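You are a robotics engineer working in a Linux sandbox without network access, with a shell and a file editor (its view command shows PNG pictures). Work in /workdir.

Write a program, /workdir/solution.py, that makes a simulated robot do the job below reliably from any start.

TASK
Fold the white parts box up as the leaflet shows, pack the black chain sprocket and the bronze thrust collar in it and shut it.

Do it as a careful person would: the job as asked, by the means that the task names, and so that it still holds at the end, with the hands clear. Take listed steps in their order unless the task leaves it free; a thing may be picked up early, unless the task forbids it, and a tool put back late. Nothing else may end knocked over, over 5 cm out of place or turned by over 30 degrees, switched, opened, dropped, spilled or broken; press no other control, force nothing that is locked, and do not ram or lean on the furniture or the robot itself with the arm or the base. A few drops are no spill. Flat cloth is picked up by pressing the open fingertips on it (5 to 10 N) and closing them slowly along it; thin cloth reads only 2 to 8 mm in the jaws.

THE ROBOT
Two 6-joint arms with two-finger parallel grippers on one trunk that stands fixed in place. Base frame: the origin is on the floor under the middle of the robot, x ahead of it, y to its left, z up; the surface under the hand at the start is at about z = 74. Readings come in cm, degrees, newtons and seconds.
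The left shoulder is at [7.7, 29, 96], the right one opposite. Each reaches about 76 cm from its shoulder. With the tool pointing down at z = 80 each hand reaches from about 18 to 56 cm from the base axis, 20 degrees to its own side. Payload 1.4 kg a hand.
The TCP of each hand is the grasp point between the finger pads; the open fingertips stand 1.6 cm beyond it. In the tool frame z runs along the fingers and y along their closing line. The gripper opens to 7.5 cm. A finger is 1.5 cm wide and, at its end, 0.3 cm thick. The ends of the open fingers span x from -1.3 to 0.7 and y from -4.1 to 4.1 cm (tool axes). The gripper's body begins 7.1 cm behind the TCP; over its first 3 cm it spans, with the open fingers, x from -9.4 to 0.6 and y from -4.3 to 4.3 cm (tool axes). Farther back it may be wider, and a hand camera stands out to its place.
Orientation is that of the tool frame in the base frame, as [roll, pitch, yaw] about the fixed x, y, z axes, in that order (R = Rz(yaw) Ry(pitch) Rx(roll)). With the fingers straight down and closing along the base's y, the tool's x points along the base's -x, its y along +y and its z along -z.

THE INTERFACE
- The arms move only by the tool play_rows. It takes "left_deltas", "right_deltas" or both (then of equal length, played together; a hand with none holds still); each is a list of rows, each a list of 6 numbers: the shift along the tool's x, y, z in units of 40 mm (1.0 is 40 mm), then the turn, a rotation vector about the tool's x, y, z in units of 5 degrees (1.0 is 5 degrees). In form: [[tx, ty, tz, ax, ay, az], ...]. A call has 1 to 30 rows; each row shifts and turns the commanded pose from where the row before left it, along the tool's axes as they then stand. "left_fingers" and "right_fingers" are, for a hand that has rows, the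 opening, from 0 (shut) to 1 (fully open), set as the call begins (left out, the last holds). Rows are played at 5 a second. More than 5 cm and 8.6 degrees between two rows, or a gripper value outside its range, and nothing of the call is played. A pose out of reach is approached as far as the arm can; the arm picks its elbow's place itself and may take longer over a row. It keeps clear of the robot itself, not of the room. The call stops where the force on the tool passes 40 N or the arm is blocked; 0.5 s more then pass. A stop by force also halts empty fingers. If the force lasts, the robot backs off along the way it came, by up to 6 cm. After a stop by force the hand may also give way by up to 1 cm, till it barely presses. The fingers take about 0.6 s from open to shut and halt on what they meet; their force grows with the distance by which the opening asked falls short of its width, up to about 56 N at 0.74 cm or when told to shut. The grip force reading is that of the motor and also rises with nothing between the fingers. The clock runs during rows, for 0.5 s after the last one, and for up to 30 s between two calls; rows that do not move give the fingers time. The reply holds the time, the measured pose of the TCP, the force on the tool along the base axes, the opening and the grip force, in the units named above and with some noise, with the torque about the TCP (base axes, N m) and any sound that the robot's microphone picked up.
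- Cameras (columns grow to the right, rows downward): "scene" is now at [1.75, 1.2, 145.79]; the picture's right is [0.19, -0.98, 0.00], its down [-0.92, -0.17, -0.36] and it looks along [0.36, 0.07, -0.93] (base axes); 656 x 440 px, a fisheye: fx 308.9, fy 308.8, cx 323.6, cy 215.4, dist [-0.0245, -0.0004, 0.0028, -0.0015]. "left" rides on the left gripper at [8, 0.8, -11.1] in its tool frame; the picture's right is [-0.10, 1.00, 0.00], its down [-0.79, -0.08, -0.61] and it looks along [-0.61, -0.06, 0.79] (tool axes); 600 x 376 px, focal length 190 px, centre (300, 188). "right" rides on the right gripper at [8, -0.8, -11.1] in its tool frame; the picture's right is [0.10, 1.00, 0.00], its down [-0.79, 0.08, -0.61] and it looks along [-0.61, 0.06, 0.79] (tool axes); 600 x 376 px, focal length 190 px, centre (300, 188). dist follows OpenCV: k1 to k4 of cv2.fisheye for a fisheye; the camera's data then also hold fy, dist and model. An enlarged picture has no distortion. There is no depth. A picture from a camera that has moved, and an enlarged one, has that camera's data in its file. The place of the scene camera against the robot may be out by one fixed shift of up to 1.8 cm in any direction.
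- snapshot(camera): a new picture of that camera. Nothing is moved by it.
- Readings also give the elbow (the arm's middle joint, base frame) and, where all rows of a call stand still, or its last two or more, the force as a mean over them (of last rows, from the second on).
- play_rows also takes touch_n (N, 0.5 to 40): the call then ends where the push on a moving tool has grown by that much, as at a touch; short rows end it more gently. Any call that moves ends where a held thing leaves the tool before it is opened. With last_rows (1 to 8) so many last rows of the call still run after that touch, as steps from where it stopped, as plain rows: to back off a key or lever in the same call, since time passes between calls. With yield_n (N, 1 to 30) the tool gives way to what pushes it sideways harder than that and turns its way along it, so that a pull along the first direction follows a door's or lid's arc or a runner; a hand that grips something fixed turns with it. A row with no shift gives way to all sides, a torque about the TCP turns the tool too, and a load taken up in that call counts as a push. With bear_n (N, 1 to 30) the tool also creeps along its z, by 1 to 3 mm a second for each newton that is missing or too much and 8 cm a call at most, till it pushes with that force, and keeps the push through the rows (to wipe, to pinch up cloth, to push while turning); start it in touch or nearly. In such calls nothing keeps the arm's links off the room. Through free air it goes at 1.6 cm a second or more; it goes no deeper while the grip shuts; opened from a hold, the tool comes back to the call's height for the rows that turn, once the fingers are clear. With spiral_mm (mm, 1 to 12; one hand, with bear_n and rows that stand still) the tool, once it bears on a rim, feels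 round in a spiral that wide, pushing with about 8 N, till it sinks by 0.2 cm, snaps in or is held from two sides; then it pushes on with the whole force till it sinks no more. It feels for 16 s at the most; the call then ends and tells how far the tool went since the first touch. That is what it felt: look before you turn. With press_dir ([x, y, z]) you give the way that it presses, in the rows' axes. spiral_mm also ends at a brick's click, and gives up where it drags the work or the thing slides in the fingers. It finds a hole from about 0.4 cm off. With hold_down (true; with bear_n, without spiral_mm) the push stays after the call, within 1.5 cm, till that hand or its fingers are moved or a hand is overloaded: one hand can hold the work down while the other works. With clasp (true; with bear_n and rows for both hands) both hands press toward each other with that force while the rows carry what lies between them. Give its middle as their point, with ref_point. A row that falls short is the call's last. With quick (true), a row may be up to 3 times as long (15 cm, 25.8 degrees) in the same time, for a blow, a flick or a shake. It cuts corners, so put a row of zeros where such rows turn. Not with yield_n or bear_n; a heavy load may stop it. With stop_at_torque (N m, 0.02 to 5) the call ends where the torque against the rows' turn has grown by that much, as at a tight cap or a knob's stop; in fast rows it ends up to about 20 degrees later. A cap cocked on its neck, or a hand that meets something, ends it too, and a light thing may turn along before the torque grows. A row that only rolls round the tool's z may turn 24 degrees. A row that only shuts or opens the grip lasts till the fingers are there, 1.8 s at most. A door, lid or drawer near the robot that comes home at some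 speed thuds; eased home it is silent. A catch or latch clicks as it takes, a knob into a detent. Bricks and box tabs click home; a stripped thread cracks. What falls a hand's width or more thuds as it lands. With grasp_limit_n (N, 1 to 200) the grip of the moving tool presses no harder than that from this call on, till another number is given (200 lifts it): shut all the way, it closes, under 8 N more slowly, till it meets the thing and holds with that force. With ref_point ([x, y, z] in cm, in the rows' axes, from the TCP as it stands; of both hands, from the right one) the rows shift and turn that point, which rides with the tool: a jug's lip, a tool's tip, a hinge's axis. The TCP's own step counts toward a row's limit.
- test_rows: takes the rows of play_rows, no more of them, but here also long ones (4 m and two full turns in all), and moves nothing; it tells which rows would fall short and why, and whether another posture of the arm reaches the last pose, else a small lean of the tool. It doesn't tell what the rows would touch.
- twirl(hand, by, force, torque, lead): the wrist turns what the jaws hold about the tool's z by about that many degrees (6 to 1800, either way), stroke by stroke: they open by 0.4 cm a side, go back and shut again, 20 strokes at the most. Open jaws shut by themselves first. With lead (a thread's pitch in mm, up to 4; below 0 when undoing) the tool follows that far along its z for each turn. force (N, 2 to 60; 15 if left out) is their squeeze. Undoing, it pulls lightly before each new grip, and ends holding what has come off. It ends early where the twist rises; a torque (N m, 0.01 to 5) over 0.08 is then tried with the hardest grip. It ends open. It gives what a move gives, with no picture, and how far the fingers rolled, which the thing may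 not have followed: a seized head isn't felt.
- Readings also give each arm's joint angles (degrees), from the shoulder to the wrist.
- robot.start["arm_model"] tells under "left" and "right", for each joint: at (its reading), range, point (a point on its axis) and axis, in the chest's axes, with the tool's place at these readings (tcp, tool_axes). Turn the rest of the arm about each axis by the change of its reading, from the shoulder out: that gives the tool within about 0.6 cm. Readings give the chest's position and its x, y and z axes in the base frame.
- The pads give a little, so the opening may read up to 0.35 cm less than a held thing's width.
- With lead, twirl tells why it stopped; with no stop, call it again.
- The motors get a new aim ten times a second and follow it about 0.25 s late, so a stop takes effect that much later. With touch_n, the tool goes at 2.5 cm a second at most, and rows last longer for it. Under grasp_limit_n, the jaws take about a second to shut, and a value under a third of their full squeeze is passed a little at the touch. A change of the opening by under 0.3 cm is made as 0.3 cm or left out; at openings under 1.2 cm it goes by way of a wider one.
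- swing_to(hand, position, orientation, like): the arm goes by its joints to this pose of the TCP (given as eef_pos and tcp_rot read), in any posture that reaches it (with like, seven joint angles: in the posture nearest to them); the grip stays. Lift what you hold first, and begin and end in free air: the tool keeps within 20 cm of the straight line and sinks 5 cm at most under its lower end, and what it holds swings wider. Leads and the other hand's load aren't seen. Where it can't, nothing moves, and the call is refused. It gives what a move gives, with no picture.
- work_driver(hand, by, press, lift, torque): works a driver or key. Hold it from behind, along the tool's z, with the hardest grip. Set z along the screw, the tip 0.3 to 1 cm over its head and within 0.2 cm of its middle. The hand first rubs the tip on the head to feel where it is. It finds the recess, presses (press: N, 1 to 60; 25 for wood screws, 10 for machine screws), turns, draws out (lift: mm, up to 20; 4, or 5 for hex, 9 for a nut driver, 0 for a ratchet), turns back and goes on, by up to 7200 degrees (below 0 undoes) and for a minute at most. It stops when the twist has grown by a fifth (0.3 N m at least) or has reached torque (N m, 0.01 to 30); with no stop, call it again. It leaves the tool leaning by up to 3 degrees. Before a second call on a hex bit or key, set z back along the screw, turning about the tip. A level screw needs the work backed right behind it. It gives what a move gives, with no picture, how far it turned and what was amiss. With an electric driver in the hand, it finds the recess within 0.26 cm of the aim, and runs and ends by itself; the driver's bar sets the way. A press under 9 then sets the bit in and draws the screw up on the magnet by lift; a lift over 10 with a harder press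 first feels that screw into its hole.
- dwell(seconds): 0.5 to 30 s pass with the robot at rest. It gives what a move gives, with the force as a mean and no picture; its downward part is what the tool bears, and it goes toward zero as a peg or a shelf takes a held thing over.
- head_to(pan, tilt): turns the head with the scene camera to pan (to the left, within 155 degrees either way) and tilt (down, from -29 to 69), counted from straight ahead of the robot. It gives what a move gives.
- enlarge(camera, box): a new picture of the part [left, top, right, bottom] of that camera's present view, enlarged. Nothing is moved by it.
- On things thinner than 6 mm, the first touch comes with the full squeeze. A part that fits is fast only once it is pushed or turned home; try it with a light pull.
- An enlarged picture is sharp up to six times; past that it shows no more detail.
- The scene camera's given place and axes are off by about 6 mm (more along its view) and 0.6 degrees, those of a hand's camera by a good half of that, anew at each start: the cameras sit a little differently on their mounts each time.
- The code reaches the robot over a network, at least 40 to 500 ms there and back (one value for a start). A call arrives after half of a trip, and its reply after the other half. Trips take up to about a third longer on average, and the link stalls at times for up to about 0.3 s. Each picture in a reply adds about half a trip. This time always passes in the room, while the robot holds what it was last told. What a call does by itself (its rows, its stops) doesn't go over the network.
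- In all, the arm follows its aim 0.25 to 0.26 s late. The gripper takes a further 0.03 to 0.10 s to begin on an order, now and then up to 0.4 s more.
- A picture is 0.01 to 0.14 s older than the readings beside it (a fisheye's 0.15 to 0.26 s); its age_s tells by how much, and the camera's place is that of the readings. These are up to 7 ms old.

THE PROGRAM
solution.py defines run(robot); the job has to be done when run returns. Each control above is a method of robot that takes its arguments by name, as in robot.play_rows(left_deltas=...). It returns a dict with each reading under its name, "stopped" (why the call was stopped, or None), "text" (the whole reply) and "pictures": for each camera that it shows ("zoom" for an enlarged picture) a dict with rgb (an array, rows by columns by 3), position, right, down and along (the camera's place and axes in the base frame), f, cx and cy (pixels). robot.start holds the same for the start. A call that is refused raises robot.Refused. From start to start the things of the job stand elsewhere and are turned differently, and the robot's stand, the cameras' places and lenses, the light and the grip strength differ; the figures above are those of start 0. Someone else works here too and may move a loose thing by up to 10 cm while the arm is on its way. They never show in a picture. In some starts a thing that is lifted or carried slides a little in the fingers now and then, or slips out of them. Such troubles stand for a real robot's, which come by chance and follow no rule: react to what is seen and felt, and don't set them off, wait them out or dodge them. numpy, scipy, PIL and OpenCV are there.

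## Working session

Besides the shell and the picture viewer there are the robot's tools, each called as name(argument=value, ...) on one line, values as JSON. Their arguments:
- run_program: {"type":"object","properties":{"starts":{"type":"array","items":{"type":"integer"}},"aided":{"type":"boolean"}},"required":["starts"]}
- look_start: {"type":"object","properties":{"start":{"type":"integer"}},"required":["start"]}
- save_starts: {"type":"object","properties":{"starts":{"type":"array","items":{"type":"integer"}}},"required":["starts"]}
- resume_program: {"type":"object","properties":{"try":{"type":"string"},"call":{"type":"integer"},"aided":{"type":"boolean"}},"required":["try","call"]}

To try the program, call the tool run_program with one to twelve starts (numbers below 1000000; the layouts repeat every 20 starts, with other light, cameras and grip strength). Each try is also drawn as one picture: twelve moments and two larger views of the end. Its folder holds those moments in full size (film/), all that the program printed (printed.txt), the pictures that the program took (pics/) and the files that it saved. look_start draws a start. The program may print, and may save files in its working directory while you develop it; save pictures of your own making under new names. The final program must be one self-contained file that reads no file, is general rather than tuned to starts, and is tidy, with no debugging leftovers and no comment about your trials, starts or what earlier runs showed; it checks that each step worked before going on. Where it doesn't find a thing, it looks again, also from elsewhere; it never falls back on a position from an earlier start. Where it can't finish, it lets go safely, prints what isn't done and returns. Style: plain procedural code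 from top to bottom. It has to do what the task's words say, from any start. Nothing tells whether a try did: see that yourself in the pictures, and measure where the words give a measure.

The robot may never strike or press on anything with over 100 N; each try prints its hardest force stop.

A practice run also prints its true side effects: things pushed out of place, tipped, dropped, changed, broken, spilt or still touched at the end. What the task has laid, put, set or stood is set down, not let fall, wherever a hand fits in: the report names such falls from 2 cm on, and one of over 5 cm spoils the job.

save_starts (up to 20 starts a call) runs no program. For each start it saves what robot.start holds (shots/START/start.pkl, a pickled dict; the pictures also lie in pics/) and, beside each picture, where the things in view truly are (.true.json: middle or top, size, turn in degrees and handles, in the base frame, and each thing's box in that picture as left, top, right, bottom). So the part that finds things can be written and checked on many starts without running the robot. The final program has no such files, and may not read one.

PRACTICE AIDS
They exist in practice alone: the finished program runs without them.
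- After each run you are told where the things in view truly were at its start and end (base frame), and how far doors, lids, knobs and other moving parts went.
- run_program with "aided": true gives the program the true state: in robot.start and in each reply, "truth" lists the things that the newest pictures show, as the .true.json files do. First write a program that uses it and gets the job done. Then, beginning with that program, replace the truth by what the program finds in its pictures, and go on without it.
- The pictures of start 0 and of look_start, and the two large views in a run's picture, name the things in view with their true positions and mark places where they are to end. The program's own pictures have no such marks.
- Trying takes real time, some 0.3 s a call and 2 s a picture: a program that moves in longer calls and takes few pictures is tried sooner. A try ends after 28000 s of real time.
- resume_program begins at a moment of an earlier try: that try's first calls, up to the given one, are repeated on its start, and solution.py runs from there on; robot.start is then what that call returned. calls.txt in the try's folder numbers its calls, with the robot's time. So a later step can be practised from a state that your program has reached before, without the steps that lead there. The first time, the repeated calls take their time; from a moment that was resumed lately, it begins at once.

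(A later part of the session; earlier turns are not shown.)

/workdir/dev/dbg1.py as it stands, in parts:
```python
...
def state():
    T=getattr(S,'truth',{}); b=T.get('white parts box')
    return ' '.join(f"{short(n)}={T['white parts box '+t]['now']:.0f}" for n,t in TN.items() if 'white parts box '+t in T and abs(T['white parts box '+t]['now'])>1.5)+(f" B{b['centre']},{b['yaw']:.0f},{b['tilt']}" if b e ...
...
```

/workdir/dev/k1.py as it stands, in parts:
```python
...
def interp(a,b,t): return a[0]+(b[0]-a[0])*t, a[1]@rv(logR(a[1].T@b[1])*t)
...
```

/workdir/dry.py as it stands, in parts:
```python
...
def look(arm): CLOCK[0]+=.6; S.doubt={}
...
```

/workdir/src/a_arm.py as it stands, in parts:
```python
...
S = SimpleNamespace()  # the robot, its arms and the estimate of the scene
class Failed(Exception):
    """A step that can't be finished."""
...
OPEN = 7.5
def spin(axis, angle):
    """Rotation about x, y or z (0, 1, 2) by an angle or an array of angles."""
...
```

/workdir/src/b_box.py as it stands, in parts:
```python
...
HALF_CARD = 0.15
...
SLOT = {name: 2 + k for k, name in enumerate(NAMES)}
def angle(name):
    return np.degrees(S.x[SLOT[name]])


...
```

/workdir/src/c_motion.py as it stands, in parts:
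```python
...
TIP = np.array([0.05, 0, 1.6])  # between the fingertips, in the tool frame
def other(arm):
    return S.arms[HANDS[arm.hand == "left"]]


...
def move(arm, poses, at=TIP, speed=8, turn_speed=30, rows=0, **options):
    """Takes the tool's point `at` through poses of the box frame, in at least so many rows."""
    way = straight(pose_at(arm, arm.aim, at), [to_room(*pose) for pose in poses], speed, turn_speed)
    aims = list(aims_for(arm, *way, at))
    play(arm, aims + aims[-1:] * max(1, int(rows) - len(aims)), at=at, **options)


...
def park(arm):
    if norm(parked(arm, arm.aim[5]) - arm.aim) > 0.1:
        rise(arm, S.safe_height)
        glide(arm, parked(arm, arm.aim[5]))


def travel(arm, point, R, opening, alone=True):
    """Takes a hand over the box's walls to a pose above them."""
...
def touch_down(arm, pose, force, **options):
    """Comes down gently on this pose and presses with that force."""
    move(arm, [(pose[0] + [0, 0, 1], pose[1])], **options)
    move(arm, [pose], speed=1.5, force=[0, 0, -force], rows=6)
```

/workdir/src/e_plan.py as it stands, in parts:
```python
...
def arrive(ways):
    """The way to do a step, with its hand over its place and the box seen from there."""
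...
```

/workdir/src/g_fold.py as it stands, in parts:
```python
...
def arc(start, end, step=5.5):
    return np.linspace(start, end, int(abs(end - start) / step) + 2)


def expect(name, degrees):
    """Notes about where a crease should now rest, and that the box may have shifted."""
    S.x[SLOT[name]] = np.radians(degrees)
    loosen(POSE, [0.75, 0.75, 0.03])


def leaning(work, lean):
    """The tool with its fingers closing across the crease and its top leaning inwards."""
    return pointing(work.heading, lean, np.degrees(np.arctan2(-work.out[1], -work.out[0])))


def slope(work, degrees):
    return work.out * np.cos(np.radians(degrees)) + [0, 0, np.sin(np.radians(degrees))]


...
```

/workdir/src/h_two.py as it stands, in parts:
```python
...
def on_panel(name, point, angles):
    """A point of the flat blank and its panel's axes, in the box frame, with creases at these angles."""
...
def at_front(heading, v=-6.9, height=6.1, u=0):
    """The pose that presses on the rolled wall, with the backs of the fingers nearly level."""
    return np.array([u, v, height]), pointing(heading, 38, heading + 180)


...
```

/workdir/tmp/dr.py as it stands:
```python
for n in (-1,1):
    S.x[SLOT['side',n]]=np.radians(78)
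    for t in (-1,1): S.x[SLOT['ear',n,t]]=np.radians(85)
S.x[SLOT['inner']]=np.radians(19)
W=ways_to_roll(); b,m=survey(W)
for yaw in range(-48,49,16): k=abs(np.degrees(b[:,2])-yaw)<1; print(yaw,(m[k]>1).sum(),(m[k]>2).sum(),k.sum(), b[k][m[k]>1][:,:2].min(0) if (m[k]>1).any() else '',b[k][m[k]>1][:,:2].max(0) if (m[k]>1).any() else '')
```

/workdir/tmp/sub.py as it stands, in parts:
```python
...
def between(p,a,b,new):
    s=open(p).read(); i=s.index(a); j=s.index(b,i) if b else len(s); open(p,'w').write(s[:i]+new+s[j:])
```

```bash
cd /workdir; cut -c1-200 runs/057_start14/trace.txt | tail -n +2
```

```text
#265 play:23 l [0.2 5.6 5.4] d [-0.2 -0.3 -0.3] F [-4.  1. 16.] op 5.12 g 0  front=90 top=53 inner=116 s-=91 e--=90 e-+=92 s+=88 e+-=90 e++=87 B[36.0, 0.7, 74.1],-11,0
#266 play:24 r [-5.6 -7.3  2.4] d [0.2 0.6 0.1] F [-1. -0.  5.] op 1.54 g 2  front=90 top=53 inner=116 s-=91 e--=90 e-+=92 s+=88 e+-=90 e++=87 B[36.0, 0.7, 74.1],-11,0
#266 roll_front:4 r [-5.6 -7.3  2.4] d [0.2 0.6 0.1] F [-1. -0.  5.] op 1.54 g 2  front=90 top=53 inner=116 s-=91 e--=90 e-+=92 s+=88 e+-=90 e++=87 B[36.0, 0.7, 74.1],-11,0
#267 roll_front:6 r [ 4.8 -7.3  6. ] d [0.1 0.5 0.2] F [-0.  0. 11.] op 1.54 g 1  front=90 top=53 inner=117 s-=91 e--=90 e-+=92 s+=88 e+-=90 e++=87 B[36.0, 0.7, 74.1],-11,0
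tip 8 1.6 [-5.47 -6.82  2.4 ]
#268 roll_front:6 r [ 4.8 -7.3  6. ] d [0.  0.5 0.1] F [-2. -0. 16.] op 1.56 g 2  front=90 top=57 inner=113 s-=91 e--=90 e-+=92 s+=88 e+-=90 e++=87 B[36.0, 0.7, 74.1],-11,0
tip 14 1.6 [-5.52 -6.77  2.3 ]
  >> stopped in row 5 (right hand): the held thing left the tool; the commanded pose is now the measured one
#270 play:23 l [0.2 5.6 5.4] d [-0.2 -0.3 -0.2] F [-0.  0. 14.] op 5.14 g 0  front=90 top=57 inner=117 s-=91 e--=90 e-+=92 s+=88 e+-=90 e++=87 B[36.0, 0.7, 74.1],-11,0
#271 play:24 r [ 4.8 -7.3  6. ] d [0.  0.6 0.1] F [-0. -2. 17.] op 1.23 g 4  front=90 top=58 inner=117 s-=91 e--=90 e-+=92 s+=88 e+-=90 e++=87 B[36.0, 0.7, 74.1],-11,0
#271 roll_front:6 r [ 4.8 -7.3  6. ] d [0.  0.6 0.1] F [-0. -2. 17.] op 1.23 g 4  front=90 top=58 inner=117 s-=91 e--=90 e-+=92 s+=88 e+-=90 e++=87 B[36.0, 0.7, 74.1],-11,0
tip 14 1.25 [-5.52 -6.89  2.22]
#272 roll_front:6 r [ 4.8 -7.3  6. ] d [0.1 0.5 0.1] F [-0.  0. 16.] op 0.89 g 22  front=90 top=59 inner=120 s-=91 e--=90 e-+=92 s+=88 e+-=90 e++=87 B[36.0, 0.7, 74.1],-11,0
tip 14 0 [-5.46 -7.02  2.2 ]
#273 roll_front:6 r [ 4.8 -7.3  6. ] d [0.  0.4 0. ] F [-2. -1. 17.] op 1.48 g 0  front=90 top=69 inner=108 s-=91 e--=90 e-+=92 s+=88 e+-=90 e++=87 B[36.0, 0.7, 74.1],-11,0
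tip 14 1.5 [-5.49 -7.1   2.11]
#274 roll_front:6 r [ 4.8 -7.3  6. ] d [-0.   0.4 -0.1] F [-2. -1. 23.] op 1.48 g 0  front=90 top=69 inner=108 s-=91 e--=90 e-+=92 s+=88 e+-=90 e++=87 B[36.0, 0.7, 74.1],-11,0
tip 22 1.5 [-5.53 -7.07  1.97]
#275 roll_front:6 r [ 4.8 -7.3  6. ] d [-0.   0.6 -0.1] F [-1.  0. 24.] op 0.92 g 32  front=90 top=70 inner=110 s-=91 e--=90 e-+=92 s+=88 e+-=90 e++=87 B[36.0, 0.7, 74.1],-11,0
tip 22 0 [-5.51 -7.03  1.94]
  >> heard: click, click
#276 roll_front:6 r [ 4.8 -7.3  6. ] d [ 0.   0.4 -0.2] F [-1.  0. 23.] op 1.51 g 0  front=90 top=81 inner=99 s-=91 e--=90 e-+=92 s+=89 e+-=90 e++=87 B[36.0, 0.7, 74.1],-11,0
tip 22 1.5 [-5.48 -7.18  1.83]
#279 roll_front:9 r [ 4.8 -7.3  6. ] d [0.1 0.3 0. ] F [-2. -1.  7.] op 1.51 g 0  front=90 top=81 inner=98 s-=91 e--=90 e-+=92 s+=89 e+-=90 e++=87 B[36.0, 0.7, 74.1],-11,0
#280 roll_front:10 r [ 4.8 -7.3  6. ] d [-0.   0.3  0.1] F [ 0. -1. -0.] op 3.00 g 0  front=90 top=80 inner=99 s-=91 e--=90 e-+=92 s+=89 e+-=90 e++=87 B[36.0, 0.7, 74.1],-11,0
#281 roll_front:12 r [-5.6 -7.3  8.5] d [-0.1 -0.2 -0.7] F [-0. -0. -4.] op 3.01 g 0  front=90 top=80 inner=99 s-=91 e--=90 e-+=92 s+=89 e+-=90 e++=87 B[36.0, 0.7, 74.1],-11,0
#282 roll_front:13 l [0.  5.6 5.6] d [-0.1 -0.4 -0.3] F [ 3.  0. -3.] op 5.24 g 0  front=90 top=80 inner=99 s-=91 e--=90 e-+=88 s+=89 e+-=90 e++=86 B[36.0, 0.7, 74.1],-11,0
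#283 roll_front:14 l [0.  5.6 9.5] d [-0.3 -0.4 -0.1] F [-0. -0. -3.] op 5.24 g 0  front=90 top=80 inner=99 s-=91 e--=90 e-+=86 s+=89 e+-=90 e++=86 B[36.0, 0.7, 74.1],-11,0
== 579 #283 end front=90 top=80 inner=99 s-=91 e--=90 e-+=86 s+=89 e+-=90 e++=86 B[36.0, 0.7, 74.1],-11,0
PRINT #283 579 #283 end front=90 top=80 inner=99 s-=91 e--=90 e-+=86 s+=89 e+-=90 e++=86 B[36.0, 0.7, 74.1],-11,0
```

```bash
cd /workdir && cat src/d_vision.py src/f_look.py
```

```text
# ---------------------------------------------------------------- seeing the box

def make_view(name, picture):
    """A picture, its camera's data and the state of the arms as it was taken."""
    red, green, blue = np.moveaxis(picture["rgb"].astype(np.float32), 2, 0)
    return SimpleNamespace(
        name=name, rgb=picture["rgb"], dist=picture.get("dist"),
        white=cv2.GaussianBlur(np.maximum(np.minimum(green, blue) - 0.5 * red, 0), (0, 0), 0.6),
        f=np.array([picture["f"], picture.get("fy", picture["f"])]),
        centre=np.array([picture["cx"], picture["cy"]]) - 0.5,
        p=np.array(picture["position"], float),
        R=Rotation.from_matrix(np.array([picture[k] for k in ("right", "down", "along")]).T).as_matrix(),
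        arms={arm.hand: (arm.q, arm.sent - arm.q, arm.opening) for arm in S.arms.values()})


def link_angles(arm, q, pull, x):
    """Where the links truly are when the motors read q and are pulled that far further."""
    return q + x[MOUNT[arm.hand]][:6] + sag(arm, q) - BACKLASH * np.clip(pull, -0.03, 0.03)


def turning(axes, pivots):
    """Twists (turn, then shift of the origin) of rotations about these lines."""
    return np.c_[axes, np.cross(pivots, axes)]


def shifting(axes):
    return np.c_[0 * axes, axes]


def camera_pose(view, x):
    """The camera's true place and axes, and how each entry of the estimate would move it."""
    twists, mount = np.zeros((len(x), 6)), x[MOUNT[view.name]][-6:]
    if view.name == "scene":
        eye, axes, frame = view.p + mount[:3], matrix(mount[3:]) @ view.R, np.eye(3)
        twists[PLAY] = np.r_[shifting(frame) * 5, turning(frame, eye) * 0.05]
    else:
        arm, (q, pull, _) = S.arms[view.name], view.arms[view.name]
        _, _, p, R = forward(arm, q)
        points, joint_axes, tcp, frame = forward(arm, link_angles(arm, q, pull, x) + x[PLAY])
        eye = tcp + frame @ ((view.p - p) @ R + mount[:3])
        axes = frame @ matrix(mount[3:]) @ R.T @ view.R
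        twists[PLAY] = twists[MOUNT[view.name]][:6] = turning(joint_axes, points)
    twists[MOUNT[view.name]][-6:] = np.r_[shifting(frame.T), turning(frame.T, eye)]
    return eye, axes, twists


def project(view, eye, axes, points):
    x, y, z = np.moveaxis((points - eye) @ axes, -1, 0)
    if view.dist is None:
        scale = 1 / np.maximum(z, 0.1)
    else:
        r = np.maximum(np.hypot(x, y), 1e-9)
        t = np.arctan2(r, z)
        scale = t * np.polyval([*view.dist[::-1], 1], t * t) / r
    return np.stack([x * scale, y * scale], -1) * view.f + view.centre


def sample(image, pixels):
    return map_coordinates(image, [pixels[..., 1], pixels[..., 0]], order=1, mode="nearest")


def in_plain_view(view, x, eye, points, pixels):
    """Which points lie in the picture and are hidden by neither arm."""
    height, width = view.white.shape
    free = np.all((pixels > 4) & (pixels < [width - 5, height - 5]), -1) & ~behind_fingers(view, pixels)
    rays = (points - eye) / norm(points - eye)[..., None]
    for hand, (q, pull, opening) in view.arms.items():
        if hand != view.name:
            centres, radii = balls(S.arms[hand], link_angles(S.arms[hand], q, pull, x), opening)
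            along = np.clip(rays @ (centres - eye).T, 0, norm(points - eye)[..., None])
            free &= np.all(norm(centres - eye) ** 2 - along ** 2 > (radii + 0.8) ** 2, -1)
    return free


def behind_fingers(view, pixels):
    """Which pixels of a hand's camera its own gripper may fill."""
    rows, across = pixels[..., 1], abs(pixels[..., 0] - 300)
    if view.name == "scene":
        return np.zeros(rows.shape, bool)
    half_width = np.interp(rows, [150, 200, 240, 275, 376], [12, 38, 70, 125, 135])
    opening = view.arms[view.name][2]
    between = (rows < 238) & (across < 6.3 * opening - 8)
    return (rows > 150) & (across < half_width + 9 * opening) & ~between


def panels_on_rays(frames, eye, points, margin):
    """Whether another panel lies before, or behind, each rim point as seen from the eye."""
    before, behind = np.zeros((2, len(points)), bool)
    for k, (R, t) in enumerate(zip(*frames[:2])):
        start, rays = (eye - t) @ R, (points - eye) @ R
        reach = -start[2] / np.where(abs(rays[:, 2]) < 1e-6, 1e-6, rays[:, 2])
        outline = np.array(PANELS[NAMES[k]][3])
        sides = np.roll(outline, -1, axis=0) - outline
        outward = sides[:, ::-1] * [1, -1] / norm(sides)[:, None]
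        beyond = (start + rays * reach[:, None])[:, :2] @ outward.T - (outline * outward).sum(1)
        hit = (beyond.max(1) < margin) & (EDGE_PANEL != k) & (reach > 0)
        before |= hit & (reach < 1)
        behind |= hit & (reach >= 1)
    return before, behind


def edges_in_view(view, x, doubtful=()):
    """The rims that should show as steps from white to dark, but for those that doubtful creases move."""
    frames, (eye, axes, twists) = panel_frames(x), camera_pose(view, x)
    R = frames[0][EDGE_PANEL]
    points = np.einsum("nij,nj->ni", R, EDGE) + frames[1][EDGE_PANEL]
    outward, to_eye = np.einsum("nij,nj->ni", R, EDGE_OUT), (eye - points) / norm(eye - points)[:, None]
    face = R[:, :, 2] * np.sign(np.where(EDGE_FOLDED, (to_eye * R[:, :, 2]).sum(1), EDGE[:, 2]))[:, None]
    face_on, cut_on = (to_eye * face).sum(1), (to_eye * outward).sum(1)
    darkward = outward * face_on[:, None] - face * cut_on[:, None]
    rounded = points + 1.1 * HALF_CARD * darkward * (EDGE_FOLDED / norm(darkward))[:, None]
    pixels = project(view, eye, axes, points)
    slopes = np.stack([project(view, eye, axes, points + 0.01 * e) - pixels for e in np.eye(3)], -1) * 100
    along = np.einsum("nij,nj->ni", slopes, np.cross(face, outward))
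    across = along[:, ::-1] * [1, -1] / (norm(along)[:, None] + 1e-9)
    across *= np.sign(np.einsum("ni,nij,nj->n", across, slopes, darkward))[:, None]
    gradient = np.einsum("ni,nij->nj", across, slopes)
    cut_width = -2 * HALF_CARD * (gradient * face).sum(1)
    beside = 2.5 * gradient / (norm(gradient)[:, None] ** 2 + 1e-9)
    hidden = panels_on_rays(frames, eye, rounded, 0.15)[0]
    covered, backed = panels_on_rays(frames, eye, rounded + beside, 0.15)
    white = (face_on > 0.15) | panels_on_rays(frames, eye, points - beside, -0.15)[1]
    on_table = eye[0] + to_eye[:, 0] * (eye[2] - TABLE) / -np.maximum(to_eye[:, 2], 0.01) > S.table_edge + 2
    clear = ~hidden & ~covered & ~MOVES[:, [NAMES.index(name) for name in doubtful]].any(1)[EDGE_PANEL]
    lit = ~EDGE_FOLDED | (face[:, 2] > 0.5) | (points[:, 2] > TABLE + 5.4)
    outline = clear & (face_on > 0.15) & ~backed & on_table & lit
    seen = (outline | clear & white & (cut_width > 1.5) & ~EDGE_FOLDED) & ((points - eye) @ axes[:, 2] > 2)
    seen &= in_plain_view(view, x, eye, points, pixels)
    box = np.zeros_like(twists)
    box[:2], box[2:17] = shifting(np.eye(3)[:2]), turning(*frames[2:])
    wrench = np.c_[np.cross(points, gradient), gradient]
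    jacobian = wrench @ (box - twists).T
    jacobian[:, CREASES] *= MOVES[EDGE_PANEL, 1:]
    return SimpleNamespace(seen=seen, outline=outline, points=points, outward=outward, pixels=pixels,
                           across=across, jacobian=jacobian)


def find_steps(view, pixels, across, reach):
    """The offset and height of the best step from white to dark within reach of each pixel."""
    half = max(2, int(reach / 2))
    offsets = np.arange(-2 * reach - half, 2 * reach + half + 1) * 0.5
    line, along = pixels[:, None] + across[:, None] * offsets[:, None], across[:, None, ::-1] * [1, -1]
    profiles = np.mean([sample(view.white, line + k * along) for k in (-2, 0, 2)], 0)
    kernel = np.r_[np.ones(half), 0, -np.ones(half)] / half
    steps = np.lib.stride_tricks.sliding_window_view(profiles, len(kernel), axis=1) @ kernel
    offsets = offsets[half:-half]
    best = np.clip((steps * (1 - 0.3 * (offsets / reach) ** 2)).argmax(1), 1, len(offsets) - 2)
    low, peak, high = (steps[np.arange(len(best)), best + k] for k in (-1, 0, 1))
    return offsets[best] + np.clip(0.25 * (low - high) / np.minimum(low - 2 * peak + high, -1e-6), -0.5, 0.5), peak


def fit(view, x, prior, covariance, reaches, doubtful=()):
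    """Moves the estimate x until the edges lie on the picture's. Also tells which of them do."""
    trust = np.linalg.inv(covariance)
    for reach in reaches:
        edges = edges_in_view(view, x, doubtful)
        offset, height = find_steps(view, edges.pixels, edges.across, reach)
        found = edges.seen & (height > max(8, 0.3 * np.percentile(np.r_[0, height[edges.seen]], 80)))
        J, change = edges.jacobian, np.zeros(len(x))
        for scale in np.maximum(0.5, reach * 0.5 * 0.7 ** np.arange(5)):
            weight = 0.15 * found / (1 + ((offset - J @ change) / scale) ** 2) ** 2 / scale ** 2
            information = (J.T * weight) @ J + trust
            change = np.linalg.solve(information, (J.T * weight) @ offset + trust @ (prior - x))
        x = x + change
    return x, np.linalg.inv(information), edges.seen, found & (abs(offset - J @ change) < 1)


def start_estimate(x, y, yaw):
    hand = np.r_[np.radians([2, 2, 2, 2.5, 2.5, 2.5]), 0.35, 0.3, 0.4, np.radians([0.4] * 3)]
    S.x = np.r_[x, y, yaw, np.zeros(50)]
    S.cov = np.diag(np.r_[2, 2, 0.05, [0.002] * 14, hand, hand, [1.2] * 3, [0.012] * 3, [1] * 6] ** 2)


def loosen(slots, spread):
    """Makes the estimate that much less sure of these entries."""
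    S.cov[slots, slots] += np.diag(np.broadcast_to(np.square(spread), np.shape(S.x[slots])))


def fingertip_pixel(view, expected):
    """The apex of the dark finger that points up the picture near this pixel, or None."""
    corner = np.round(expected).astype(int) - 16
    patch = view.rgb[corner[1]:corner[1] + 36, corner[0]:corner[0] + 33, 0].astype(np.float32)
    patch = cv2.GaussianBlur(cv2.resize(patch, None, fx=4, fy=4, interpolation=cv2.INTER_CUBIC), (0, 0), 2)
    finger, ground = np.percentile(patch[-8:], 10), np.median(patch)
    labels = cv2.connectedComponents((patch < (finger + ground) / 2).astype(np.uint8))[1]
    rows, columns = np.nonzero(labels == labels[-1, patch[-1].argmin()])
    if ground < 1.6 * finger or rows.min() < 4 or np.sum(rows == rows.min() + 12) > 28:
        return None
    return corner + (np.array([columns[rows < rows.min() + 5].mean(), rows.min() - 0.5]) - 1.5) / 4


def fit_fingertips(view):
    """Places a hand's camera against its own fingertips."""
    arm, slots = S.arms[view.name], np.r_[MOUNT[view.name]][6:]
    _, _, p, R = forward(arm, link_angles(arm, *view.arms[arm.hand][:2], S.x) + S.x[PLAY])
    for side in (-1, 1):
        tip = p + R @ (APEX * [1, side, 1] + [0, side * arm.opening / 2, 0])
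        expected, *moved = [project(view, *camera_pose(view, x)[:2], tip)
                            for x in [S.x, *(S.x + 1e-4 * np.eye(len(S.x))[slots])]]
        found = fingertip_pixel(view, expected)
        if found is not None:
            J = np.zeros((2, len(S.x)))
            J[:, slots] = (moved - expected).T / 1e-4
            gain = S.cov @ J.T @ np.linalg.inv(J @ S.cov @ J.T + 0.4 ** 2 * np.eye(2))
            S.x, S.cov = S.x + gain @ (found - expected), S.cov - gain @ J @ S.cov


APEX = np.array([0.6, 0.15, 1.6])


def search_pose(view, x, shift, turn, step, doubtful=()):
    """Tries the box in all places this near to x; gives the one where its outline shows best."""
    edges, (eye, axes, _) = edges_in_view(view, x, doubtful), camera_pose(view, x)
    chosen = np.nonzero(edges.outline & ((EDGE_PANEL > 0) | (step < 0.6)))[0][::2]
    rim = edges.points[chosen] - [*x[:2], 0]
    outward = edges.outward[chosen] * np.where(EDGE_PANEL[chosen] > 0, 0.8 * step, 0.24)[:, None]
    rows, columns = np.indices(view.white.shape)
    light = np.pad(np.log(view.white + 5), 1, constant_values=np.nan)
    light[1:-1, 1:-1][behind_fingers(view, np.stack([columns, rows], -1))] = np.nan
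    steps = np.arange(-(shift // step), shift // step + 1) * step
    places = np.stack(np.meshgrid(steps, steps, [0]), -1).reshape(-1, 1, 3)
    best, pose = -np.inf, x[POSE]
    for yaw in np.arange(-(turn // (3 * step)), turn // (3 * step) + 1) * 3 * step:
        sides = []
        for side in (-1.3, 1):
            points = (rim + side * outward) @ spin(2, np.radians(yaw)).T + places + [*x[:2], 0]
            pixels = np.clip(project(view, eye, axes, points) + 1.5, 0, np.array(light.shape[::-1]) - 1).astype(int)
            sides.append(light[pixels[..., 1], pixels[..., 0]])
        score = np.nansum(np.clip(sides[0] - sides[1], -0.2, 0.4) - 0.1, 1) - 0.05 * norm(places[:, 0])
        if score.max() - 0.01 * abs(yaw) > best:
            best, pose = score.max() - 0.01 * abs(yaw), x[POSE] + places[score.argmax(), 0] + [0, 0, np.radians(yaw)]
    return np.r_[pose, x[3:]]


def search_angles(view, x, ranges):
    """Tries these creases at all angles in their ranges; gives the estimate where the edges show best."""
    grid = list(product(*[np.linspace(low, high, int((high - low) / 3) + 1) for low, high in ranges.values()]))
    trials, heights = np.tile(x, (len(grid), 1)), []
    trials[:, [SLOT[name] for name in ranges]] = np.radians(grid)
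    for trial in trials:
        edges = edges_in_view(view, trial)
        offset, height = find_steps(view, edges.pixels[edges.seen], edges.across[edges.seen], 3)
        heights.append(height * np.exp(-(offset / 2.5) ** 2))
    full = 0.7 * np.percentile(np.concatenate(heights + [[15]]), 90)
    scores = [np.sum(np.clip(height / full, 0, 1) - 0.4) for height in heights]
    return trials[np.argmax(scores - 1.5 * abs(trials - x).sum(1))]


def forget(slots, spread):
    S.cov[slots] = S.cov[:, slots] = 0
    loosen(slots, spread)


def match(view, creases, cov, roughly):
    """A new estimate that suits the picture, with the share of the edges that it finds."""
    x, prior, cov = S.x.copy(), S.x.copy(), cov.copy()
    if roughly:
        x = fit(view, search_pose(view, x, 6, 9, 0.75), prior, cov, (16, 12))[0]
    elif cov[0, 0] > 0.5:
        x = search_pose(view, x, min(5, 2 * cov[0, 0] ** 0.5), 100 * cov[2, 2] ** 0.5, 0.5, creases)
    x = fit(view, x, prior, cov, (9, 5, 3), creases)[0]
    for wall in dict.fromkeys(lineage(name)[-2] for name in creases):
        x = search_angles(view, x, {name: creases[name] for name in creases if wall in lineage(name)})
    for slot in map(SLOT.get, creases):
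        prior[slot] = x[slot]
        cov[slot] = cov[:, slot] = 0
        cov[slot, slot] = 0.01
    x, cov, seen, good = fit(view, x, prior, cov, (4, 3, 2))
    return SimpleNamespace(x=x, cov=cov, good=good, share=good.sum() / max(seen.sum(), 50))


def see(view, creases, roughly=False):
    """Updates the estimate from a picture; creases gives ranges for those whose angles are in doubt."""
    S.x[PLAY] = 0
    forget(PLAY, np.radians([0.1, 0.1, 0.1, 0.25, 0.25, 0.25]))
    loosen(CREASES, 0.02 * (S.x[CREASES] > 0.1))
    best = match(view, creases, S.cov, roughly)
    if best.share < 0.8:
        loosen(POSE, [1.5, 1.5, 0.07])
        best = max(best, match(view, creases, S.cov, roughly), key=lambda found: found.share)
    if best.share < (0.55 if angle("front") > 45 else 0.68):
        return False
    S.x, S.cov, S.good, S.share = best.x, best.cov, best.good, best.share
    return True


# ---------------------------------------------------------------- looking about

HEAD_POSES = ((10, 62), (-10, 55), (30, 68))  # pan and tilt


def picture(camera):
    return make_view(camera, S.robot.snapshot(camera=camera)["pictures"][camera])


def overview(pan, tilt):
    """A picture of the table from the head, with both arms out of the way."""
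    for arm in S.arms.values():
        park(arm)
    read(S.robot.head_to(pan=pan, tilt=tilt))
    return picture("scene")


def from_above(view, xs, ys, height=0):
    """The picture's colours on a level grid over the table, the grid, and where it is in view."""
    points = np.stack(np.meshgrid(xs, ys, TABLE + height, indexing="ij"), -1)[:, :, 0]
    eye, axes, _ = camera_pose(view, S.x)
    pixels = project(view, eye, axes, points)
    colours = cv2.remap(view.rgb, pixels.astype(np.float32), None, cv2.INTER_LINEAR) + 5.0
    return colours, points[..., :2], in_plain_view(view, S.x, eye, points, pixels)


def largest(mask):
    mask = cv2.morphologyEx(mask.astype(np.uint8), cv2.MORPH_OPEN, np.ones((3, 3)))
    _, labels, stats, _ = cv2.connectedComponentsWithStats(mask, connectivity=4)
    if len(stats) < 2:
        raise Failed("the table and the leaflet aren't seen")
    return labels == 1 + stats[1:, cv2.CC_STAT_AREA].argmax()


def survey(view):
    """Finds the table's near and right edges and the leaflet's foot, by their tints beside the blank's."""
    colours, grid, _ = from_above(view, np.arange(8, 85, 0.5), np.arange(-55, 65, 0.5))
    warmth = colours[..., 0] / colours[..., 2]
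    warmth /= np.median(warmth[norm(grid - S.x[:2]) < 7])
    wood = largest(warmth > 1.3)
    S.table_edge = np.percentile(grid[wood.argmax(0), 0, 0][wood.sum(0) > 40], 30)
    S.table_end = np.median(grid[0, wood.argmax(1), 1][wood.sum(1) > 40])
    hull = cv2.convexHull(grid[largest((warmth < 0.87) & (grid[..., 0] > S.table_edge + 10))].astype(np.float32))
    corners = cv2.approxPolyDP(hull, 1.2, True)[:, 0]
    sides = np.roll(corners, -1, axis=0) - corners
    k = np.argmin(sides[:, 1] + corners[:, 0] + sides[:, 0] / 2)
    S.leaflet = SimpleNamespace(foot=np.r_[corners[k] + sides[k] / 2, TABLE], half_width=norm(sides[k]) / 2 + 2,
                                axes=spin(2, np.arctan2(sides[k, 1], sides[k, 0])) @ spin(0, np.radians(-20)))


def find_discs(view, xs, ys, least=0.22):
    """The places of round, dark things of the parts' size on the table, the plainest first."""
    colours, grid, free = from_above(view, xs, ys, 0.5)
    light = np.log(colours)
    across, along = np.meshgrid(*[np.arange(-4.5, 4.6, xs[1] - xs[0])] * 2)
    radius, sector = np.hypot(across, along), np.arctan2(across, along) // (np.pi / 4) % 8

    def mean(image, zone):
        return cv2.filter2D(image, -1, zone / zone.sum(), borderType=cv2.BORDER_REPLICATE)

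    inside = [mean(light, (abs(radius - 1.9) < 0.6) & (sector == k)) for k in range(8)]
    around = [mean(light, (abs(radius - 3.4) < 0.6) & (sector == k)) for k in range(8)]
    contrast = np.sort(np.minimum(np.subtract(around, inside), 1), 0)
    score = (contrast[:2].mean(0) + contrast.mean(0)).max(-1) / 2 * (mean(free * 1.0, radius < 3.2) > 0.9)
    places = []
    while score.max() > least and len(places) < 3:
        best = grid.reshape(-1, 2)[score.argmax()]
        weight = np.maximum(score - 0.8 * score.max(), 0) * (norm(grid - best) < 2)
        places.append((grid * weight[..., None]).sum((0, 1)) / weight.sum())
        score[norm(grid - best) < 5] = 0
    return places


def find_box(shift, turn):
    """Finds the box from the head, up to so many cm and degrees from where it is thought to be."""
    for pan, tilt in HEAD_POSES:
        view, before = overview(pan, tilt), S.x.copy()
        S.x = search_pose(view, S.x, shift, turn, 1.4, S.doubt)
        forget(POSE, [2, 2, 0.08])
        if see(view, S.doubt):
            S.doubt, S.way = {name: (angle(name) - 15, angle(name) + 15) for name in S.doubt}, None
            return view
        S.x = before
    raise Failed("the box isn't found")


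def find_parts(count):
    """Finds up to so many parts on the table from the head, and lists the darker one first."""
    S.parts = []
    for pan, tilt in HEAD_POSES * (count > 0):
        view = overview(pan, tilt)
        places = find_discs(view, np.arange(S.table_edge, 75, 0.4), np.arange(S.table_end, 55, 0.4))
        places = [place for place in places if room_gap(np.r_[place, TABLE]) > 1 and norm(place - S.x[:2]) > 9][:count]
        places.sort(key=lambda place: from_above(view, *(place[:, None] + np.arange(-2, 2.1)))[0][..., 0].mean())
        S.parts = max(S.parts, places, key=len)
        if len(places) == count:
            return


def look(arm):
    """Finds the box and the angles of the creases in doubt in a new picture of this hand's camera."""
    if not see(picture(arm.hand), S.doubt):
        raise Failed("the box isn't seen")
    S.doubt = {}


def calibrate(arm):
    """Learns how a hand and its camera are off their readings, by looking at the blank in several ways."""
    side, found = -arm.sign, 0
    middle = np.array([31, side * np.clip(side * S.x[1], -2, 28), TABLE + 10])
    for shift, turn, lean, towards in (([0, 3, 3], 0, 0, 0), ([3, 6, 0], -70, 15, 180), ([-1, 0, 0], 15, 20, 90),
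                                       ([-2, 5, -2], -80, 15, 0)):
        glide(arm, aims_for(arm, middle + np.multiply(shift, [1, side, 1]),
                            pointing(180 + side * turn, lean, side * towards)), opening=OPEN)
        view = picture(arm.hand)
        fit_fingertips(view)
        found += see(view, {}, roughly=found < 2)
    park(arm)
    if found < 2:
        raise Failed(f"the {arm.hand} hand's camera doesn't make out the blank")


def get_ready(robot):
    """Parks the arms and finds the things on the table."""
    S.robot, S.arms = robot, {hand: make_arm(robot.start, hand) for hand in HANDS}
    S.safe_height, S.next_steps, S.parts, S.doubt, S.way, S.heard = 8, [], [], {}, None, ""
    S.table_edge, S.table_end, S.leaflet = 10, -100, SimpleNamespace(foot=0, axes=np.eye(3), half_width=0)
    read(robot.start)
    start_estimate(38, 15, 0)
    for arm in S.arms.values():
        swing(arm, parked(arm, 0))
    survey(find_box(22, 180))
    find_parts(2)
    if len(S.parts) < 2:
        raise Failed("a part isn't found")
```

```bash
cd /workdir && export OMP_NUM_THREADS=1 && python3 - <<'E'
import sys; sys.path.insert(0,'tmp')
from sub import *
between('src/h_two.py',"# The roll (the sum",None,'''# The roll (the sum of the angles of the wall top's two creases), the tool's lean, its opening and its push.
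ROLL_PATH = ((45, -40, 5, 0), (70, -40, 5.6, 1.5), (95, -35, 6, 3), (115, -28, 5.8, 4), (130, -20, 5.2, 5),
             (140, -14, 4.6, 5), (150, -8, 3.6, 5))
PLATE = np.array([-8, 0, -6])  # where the gripper's base meets a wall that stands between the fingers


def rocked(way, lean, roll):
    """The tool across the front wall, tipped along it so that its base comes to lie over the wall's top."""
    return leaning(way, lean) @ spin(1, np.radians(np.interp(roll, [45, 140], [0, 24])))


def behind(way, front, roll, lean=-40, opening=0):
    """The pose with the inner fingertip behind the inner wall, or under its end while that is low."""
    lead = np.interp(roll, [0, 18, 45, 100], [0, 9, 9, 0])
    edge = on_panel("inner", [way.side * np.interp(front, [0, 70], [0, 5.6]), -19.2, -HALF_CARD],
                    {"front": front, "top": roll / 2 - lead, "inner": roll / 2 + lead})[0]
    downward = -slope(way, max(front + roll, 103 + lean))
    point = edge + downward * min(2, (edge[2] - 0.4) / max(-downward[2], 0.01))
    return point + slope(way, lean) * (opening / 2 + 0.25 * (front + roll < 140)), rocked(way, lean, roll)


def astride(way, up=0):
    """The pose with the fingers astride the rolled wall and the gripper's base on its top."""
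    return np.array([5.6 * way.side, -7.33, 2.3 + up]), rocked(way, 0, 180)


def on_ears(height):
    """The pose with the backs of the fingers across both back ears."""
    return at_front(270, 5.6, height)


def ways_to_roll():
    ways = []
    for arm, side in product(S.arms.values(), (-1, 1)):
        way = SimpleNamespace(arm=arm, heading=90 - 90 * side, out=np.array([0, -1.0, 0]), side=side)
        way.ready = np.array([0, -15, 10]), leaning(way, -15)
        poses = [way.ready, behind(way, 0, 18), behind(way, 45, 30), astride(way), astride(way, 6.5)]
        poses += [behind(way, 90, *state[:3]) for state in ROLL_PATH[::2]]
        way.poses = [(arm, poses, 3.5), (other(arm), [on_ears(9.5)] + [on_ears(5.4)] * (len(poses) - 1), 6)]
        ways.append(way)
    return ways


def hold_sides(holder):
    """Presses on both back ears and draws them together, which stands the side walls upright."""
    travel(holder, *on_ears(9.5), OPEN, alone=False)
    look(holder)
    touch_down(holder, on_ears(6.3), 6)
    for opening, height in ((6.7, 6), (5.9, 5.7), (5.2, 5.4)):
        move(holder, [on_ears(height)], opening=opening, force=[0, 0, -12], rows=4)


def raise_front(way):
    """Gets the inner fingertip behind the inner wall and lifts the front wall by it."""
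    arm, front, roll = way.arm, angle("front"), angle("top") + angle("inner")
    opening = 6 * (front > 35)
    point, R = behind(way, front, roll, opening=opening)
    move(arm, [(point + [0, -4, 5], R)], opening=opening, rows=6)
    move(arm, [(point + [0, -2.5, 0.3], R), (point, R)], speed=6)
    states = [(x, roll + (x - front) / 5) for x in arc(front, 70, 12)]
    move(arm, [behind(way, *state, opening=opening) for state in states], speed=5)
    for wider in (2.5, 5) * (not opening):
        move(arm, [behind(way, *states[-1], opening=wider)], opening=wider)


def snap_tabs(way):
    """Bears on the wall's top and pinches the wall again and again till the tabs drop in. Tells whether they did."""
    arm, (point, R) = way.arm, astride(way)
    top, S.heard = (point + R @ (PLATE - TIP), R), ""
    move(arm, [astride(way, 0.3)], opening=0, rows=8, force=[0, 0, -3], grasp_limit_n=15)
    for push, squeeze in ((15, 20), (22, 20), (22, 30), (26, 20), (26, 45), (29, 30), (29, 45)):
        for opening in (0, 1.5):
            move(arm, [top], PLATE, 1, rows=5, force=[0, 0, -push], opening=opening, grasp_limit_n=squeeze)
        if "click" in S.heard:
            break
    move(arm, [top], PLATE, rows=3, force=[0, 0, 0])
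    return "click" in S.heard


def roll_front(ways):
    """Raises the front wall and rolls the inner wall down over the ears until its tabs click."""
    way = arrive(ways)
    arm, holder = way.arm, other(way.arm)
    path = [state for state in ROLL_PATH if state[0] > angle("top") + angle("inner")]
    hold_sides(holder)
    S.doubt = {"front": (0, 92), "inner": (0, 130)}
    raise_front(way)
    for roll, lean, opening, push in path:
        move(arm, [behind(way, 90, roll, lean, opening)], speed=3, rows=3, force=[0, 0, -push], opening=opening)
    home = snap_tabs(way)
    move(arm, [astride(way)], opening=3, rows=3)
    for roll, lean, opening, _ in ROLL_PATH[:1:-1] * (not home):
        move(arm, [behind(way, 90, roll, lean, opening)], opening=opening)
    move(arm, [astride(way, 7)])
    move(holder, [on_ears(5.6)], force=[0, 0, 0], rows=2)
    move(holder, [on_ears(9.5)])
    park(holder)
    if not home:
        expect("front", 52)
        S.x[[SLOT["top"], SLOT["inner"]]] = np.radians([35, 72])
        raise Failed("the tabs haven't clicked")
    for name in (("side", -1), ("side", 1), ("ear", -1, -1), ("ear", 1, -1)):
        S.x[SLOT[name]] = np.pi / 2
    S.x[[SLOT["top"], SLOT["inner"]]] = np.radians([80, 100])
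    S.doubt = {("ear", s, 1): (60, 100) for s in (-1, 1)}
    expect("front", 90)
''')
E
python3 dry.py 14 "$(cat tmp/dr.py)" 2>&1 | tail -8; sed -i 's/np.interp(front, \[0, 70\], \[0, 5.6\])/np.interp(front, [0, 70], [5.6, 5.6])/' src/h_two.py;  python3 dry.py 14 "$(cat tmp/dr.py)" 2>&1 | tail -8
```

```text
  n>1 116 of 1508 best [35.  3.] -8.0 3.7
-48 0 0 19  
-32 0 0 94  
-16 35 21 176 [35. -9.] [42.5 21. ]
0 26 12 224 [29.  0.] [39.5 15. ]
16 0 0 159  
32 0 0 75  
48 0 0 11  
  n>1 78 of 1508 best [36.5 18. ] -24.0 3.1
-48 0 0 19  
-32 13 6 94 [36.5  6. ] [39.5 18. ]
-16 17 6 176 [30.5 -6. ] [42.5 24. ]
0 10 3 224 [35.  0.] [39.5  9. ]
16 0 0 159  
32 0 0 75  
48 0 0 11  
```

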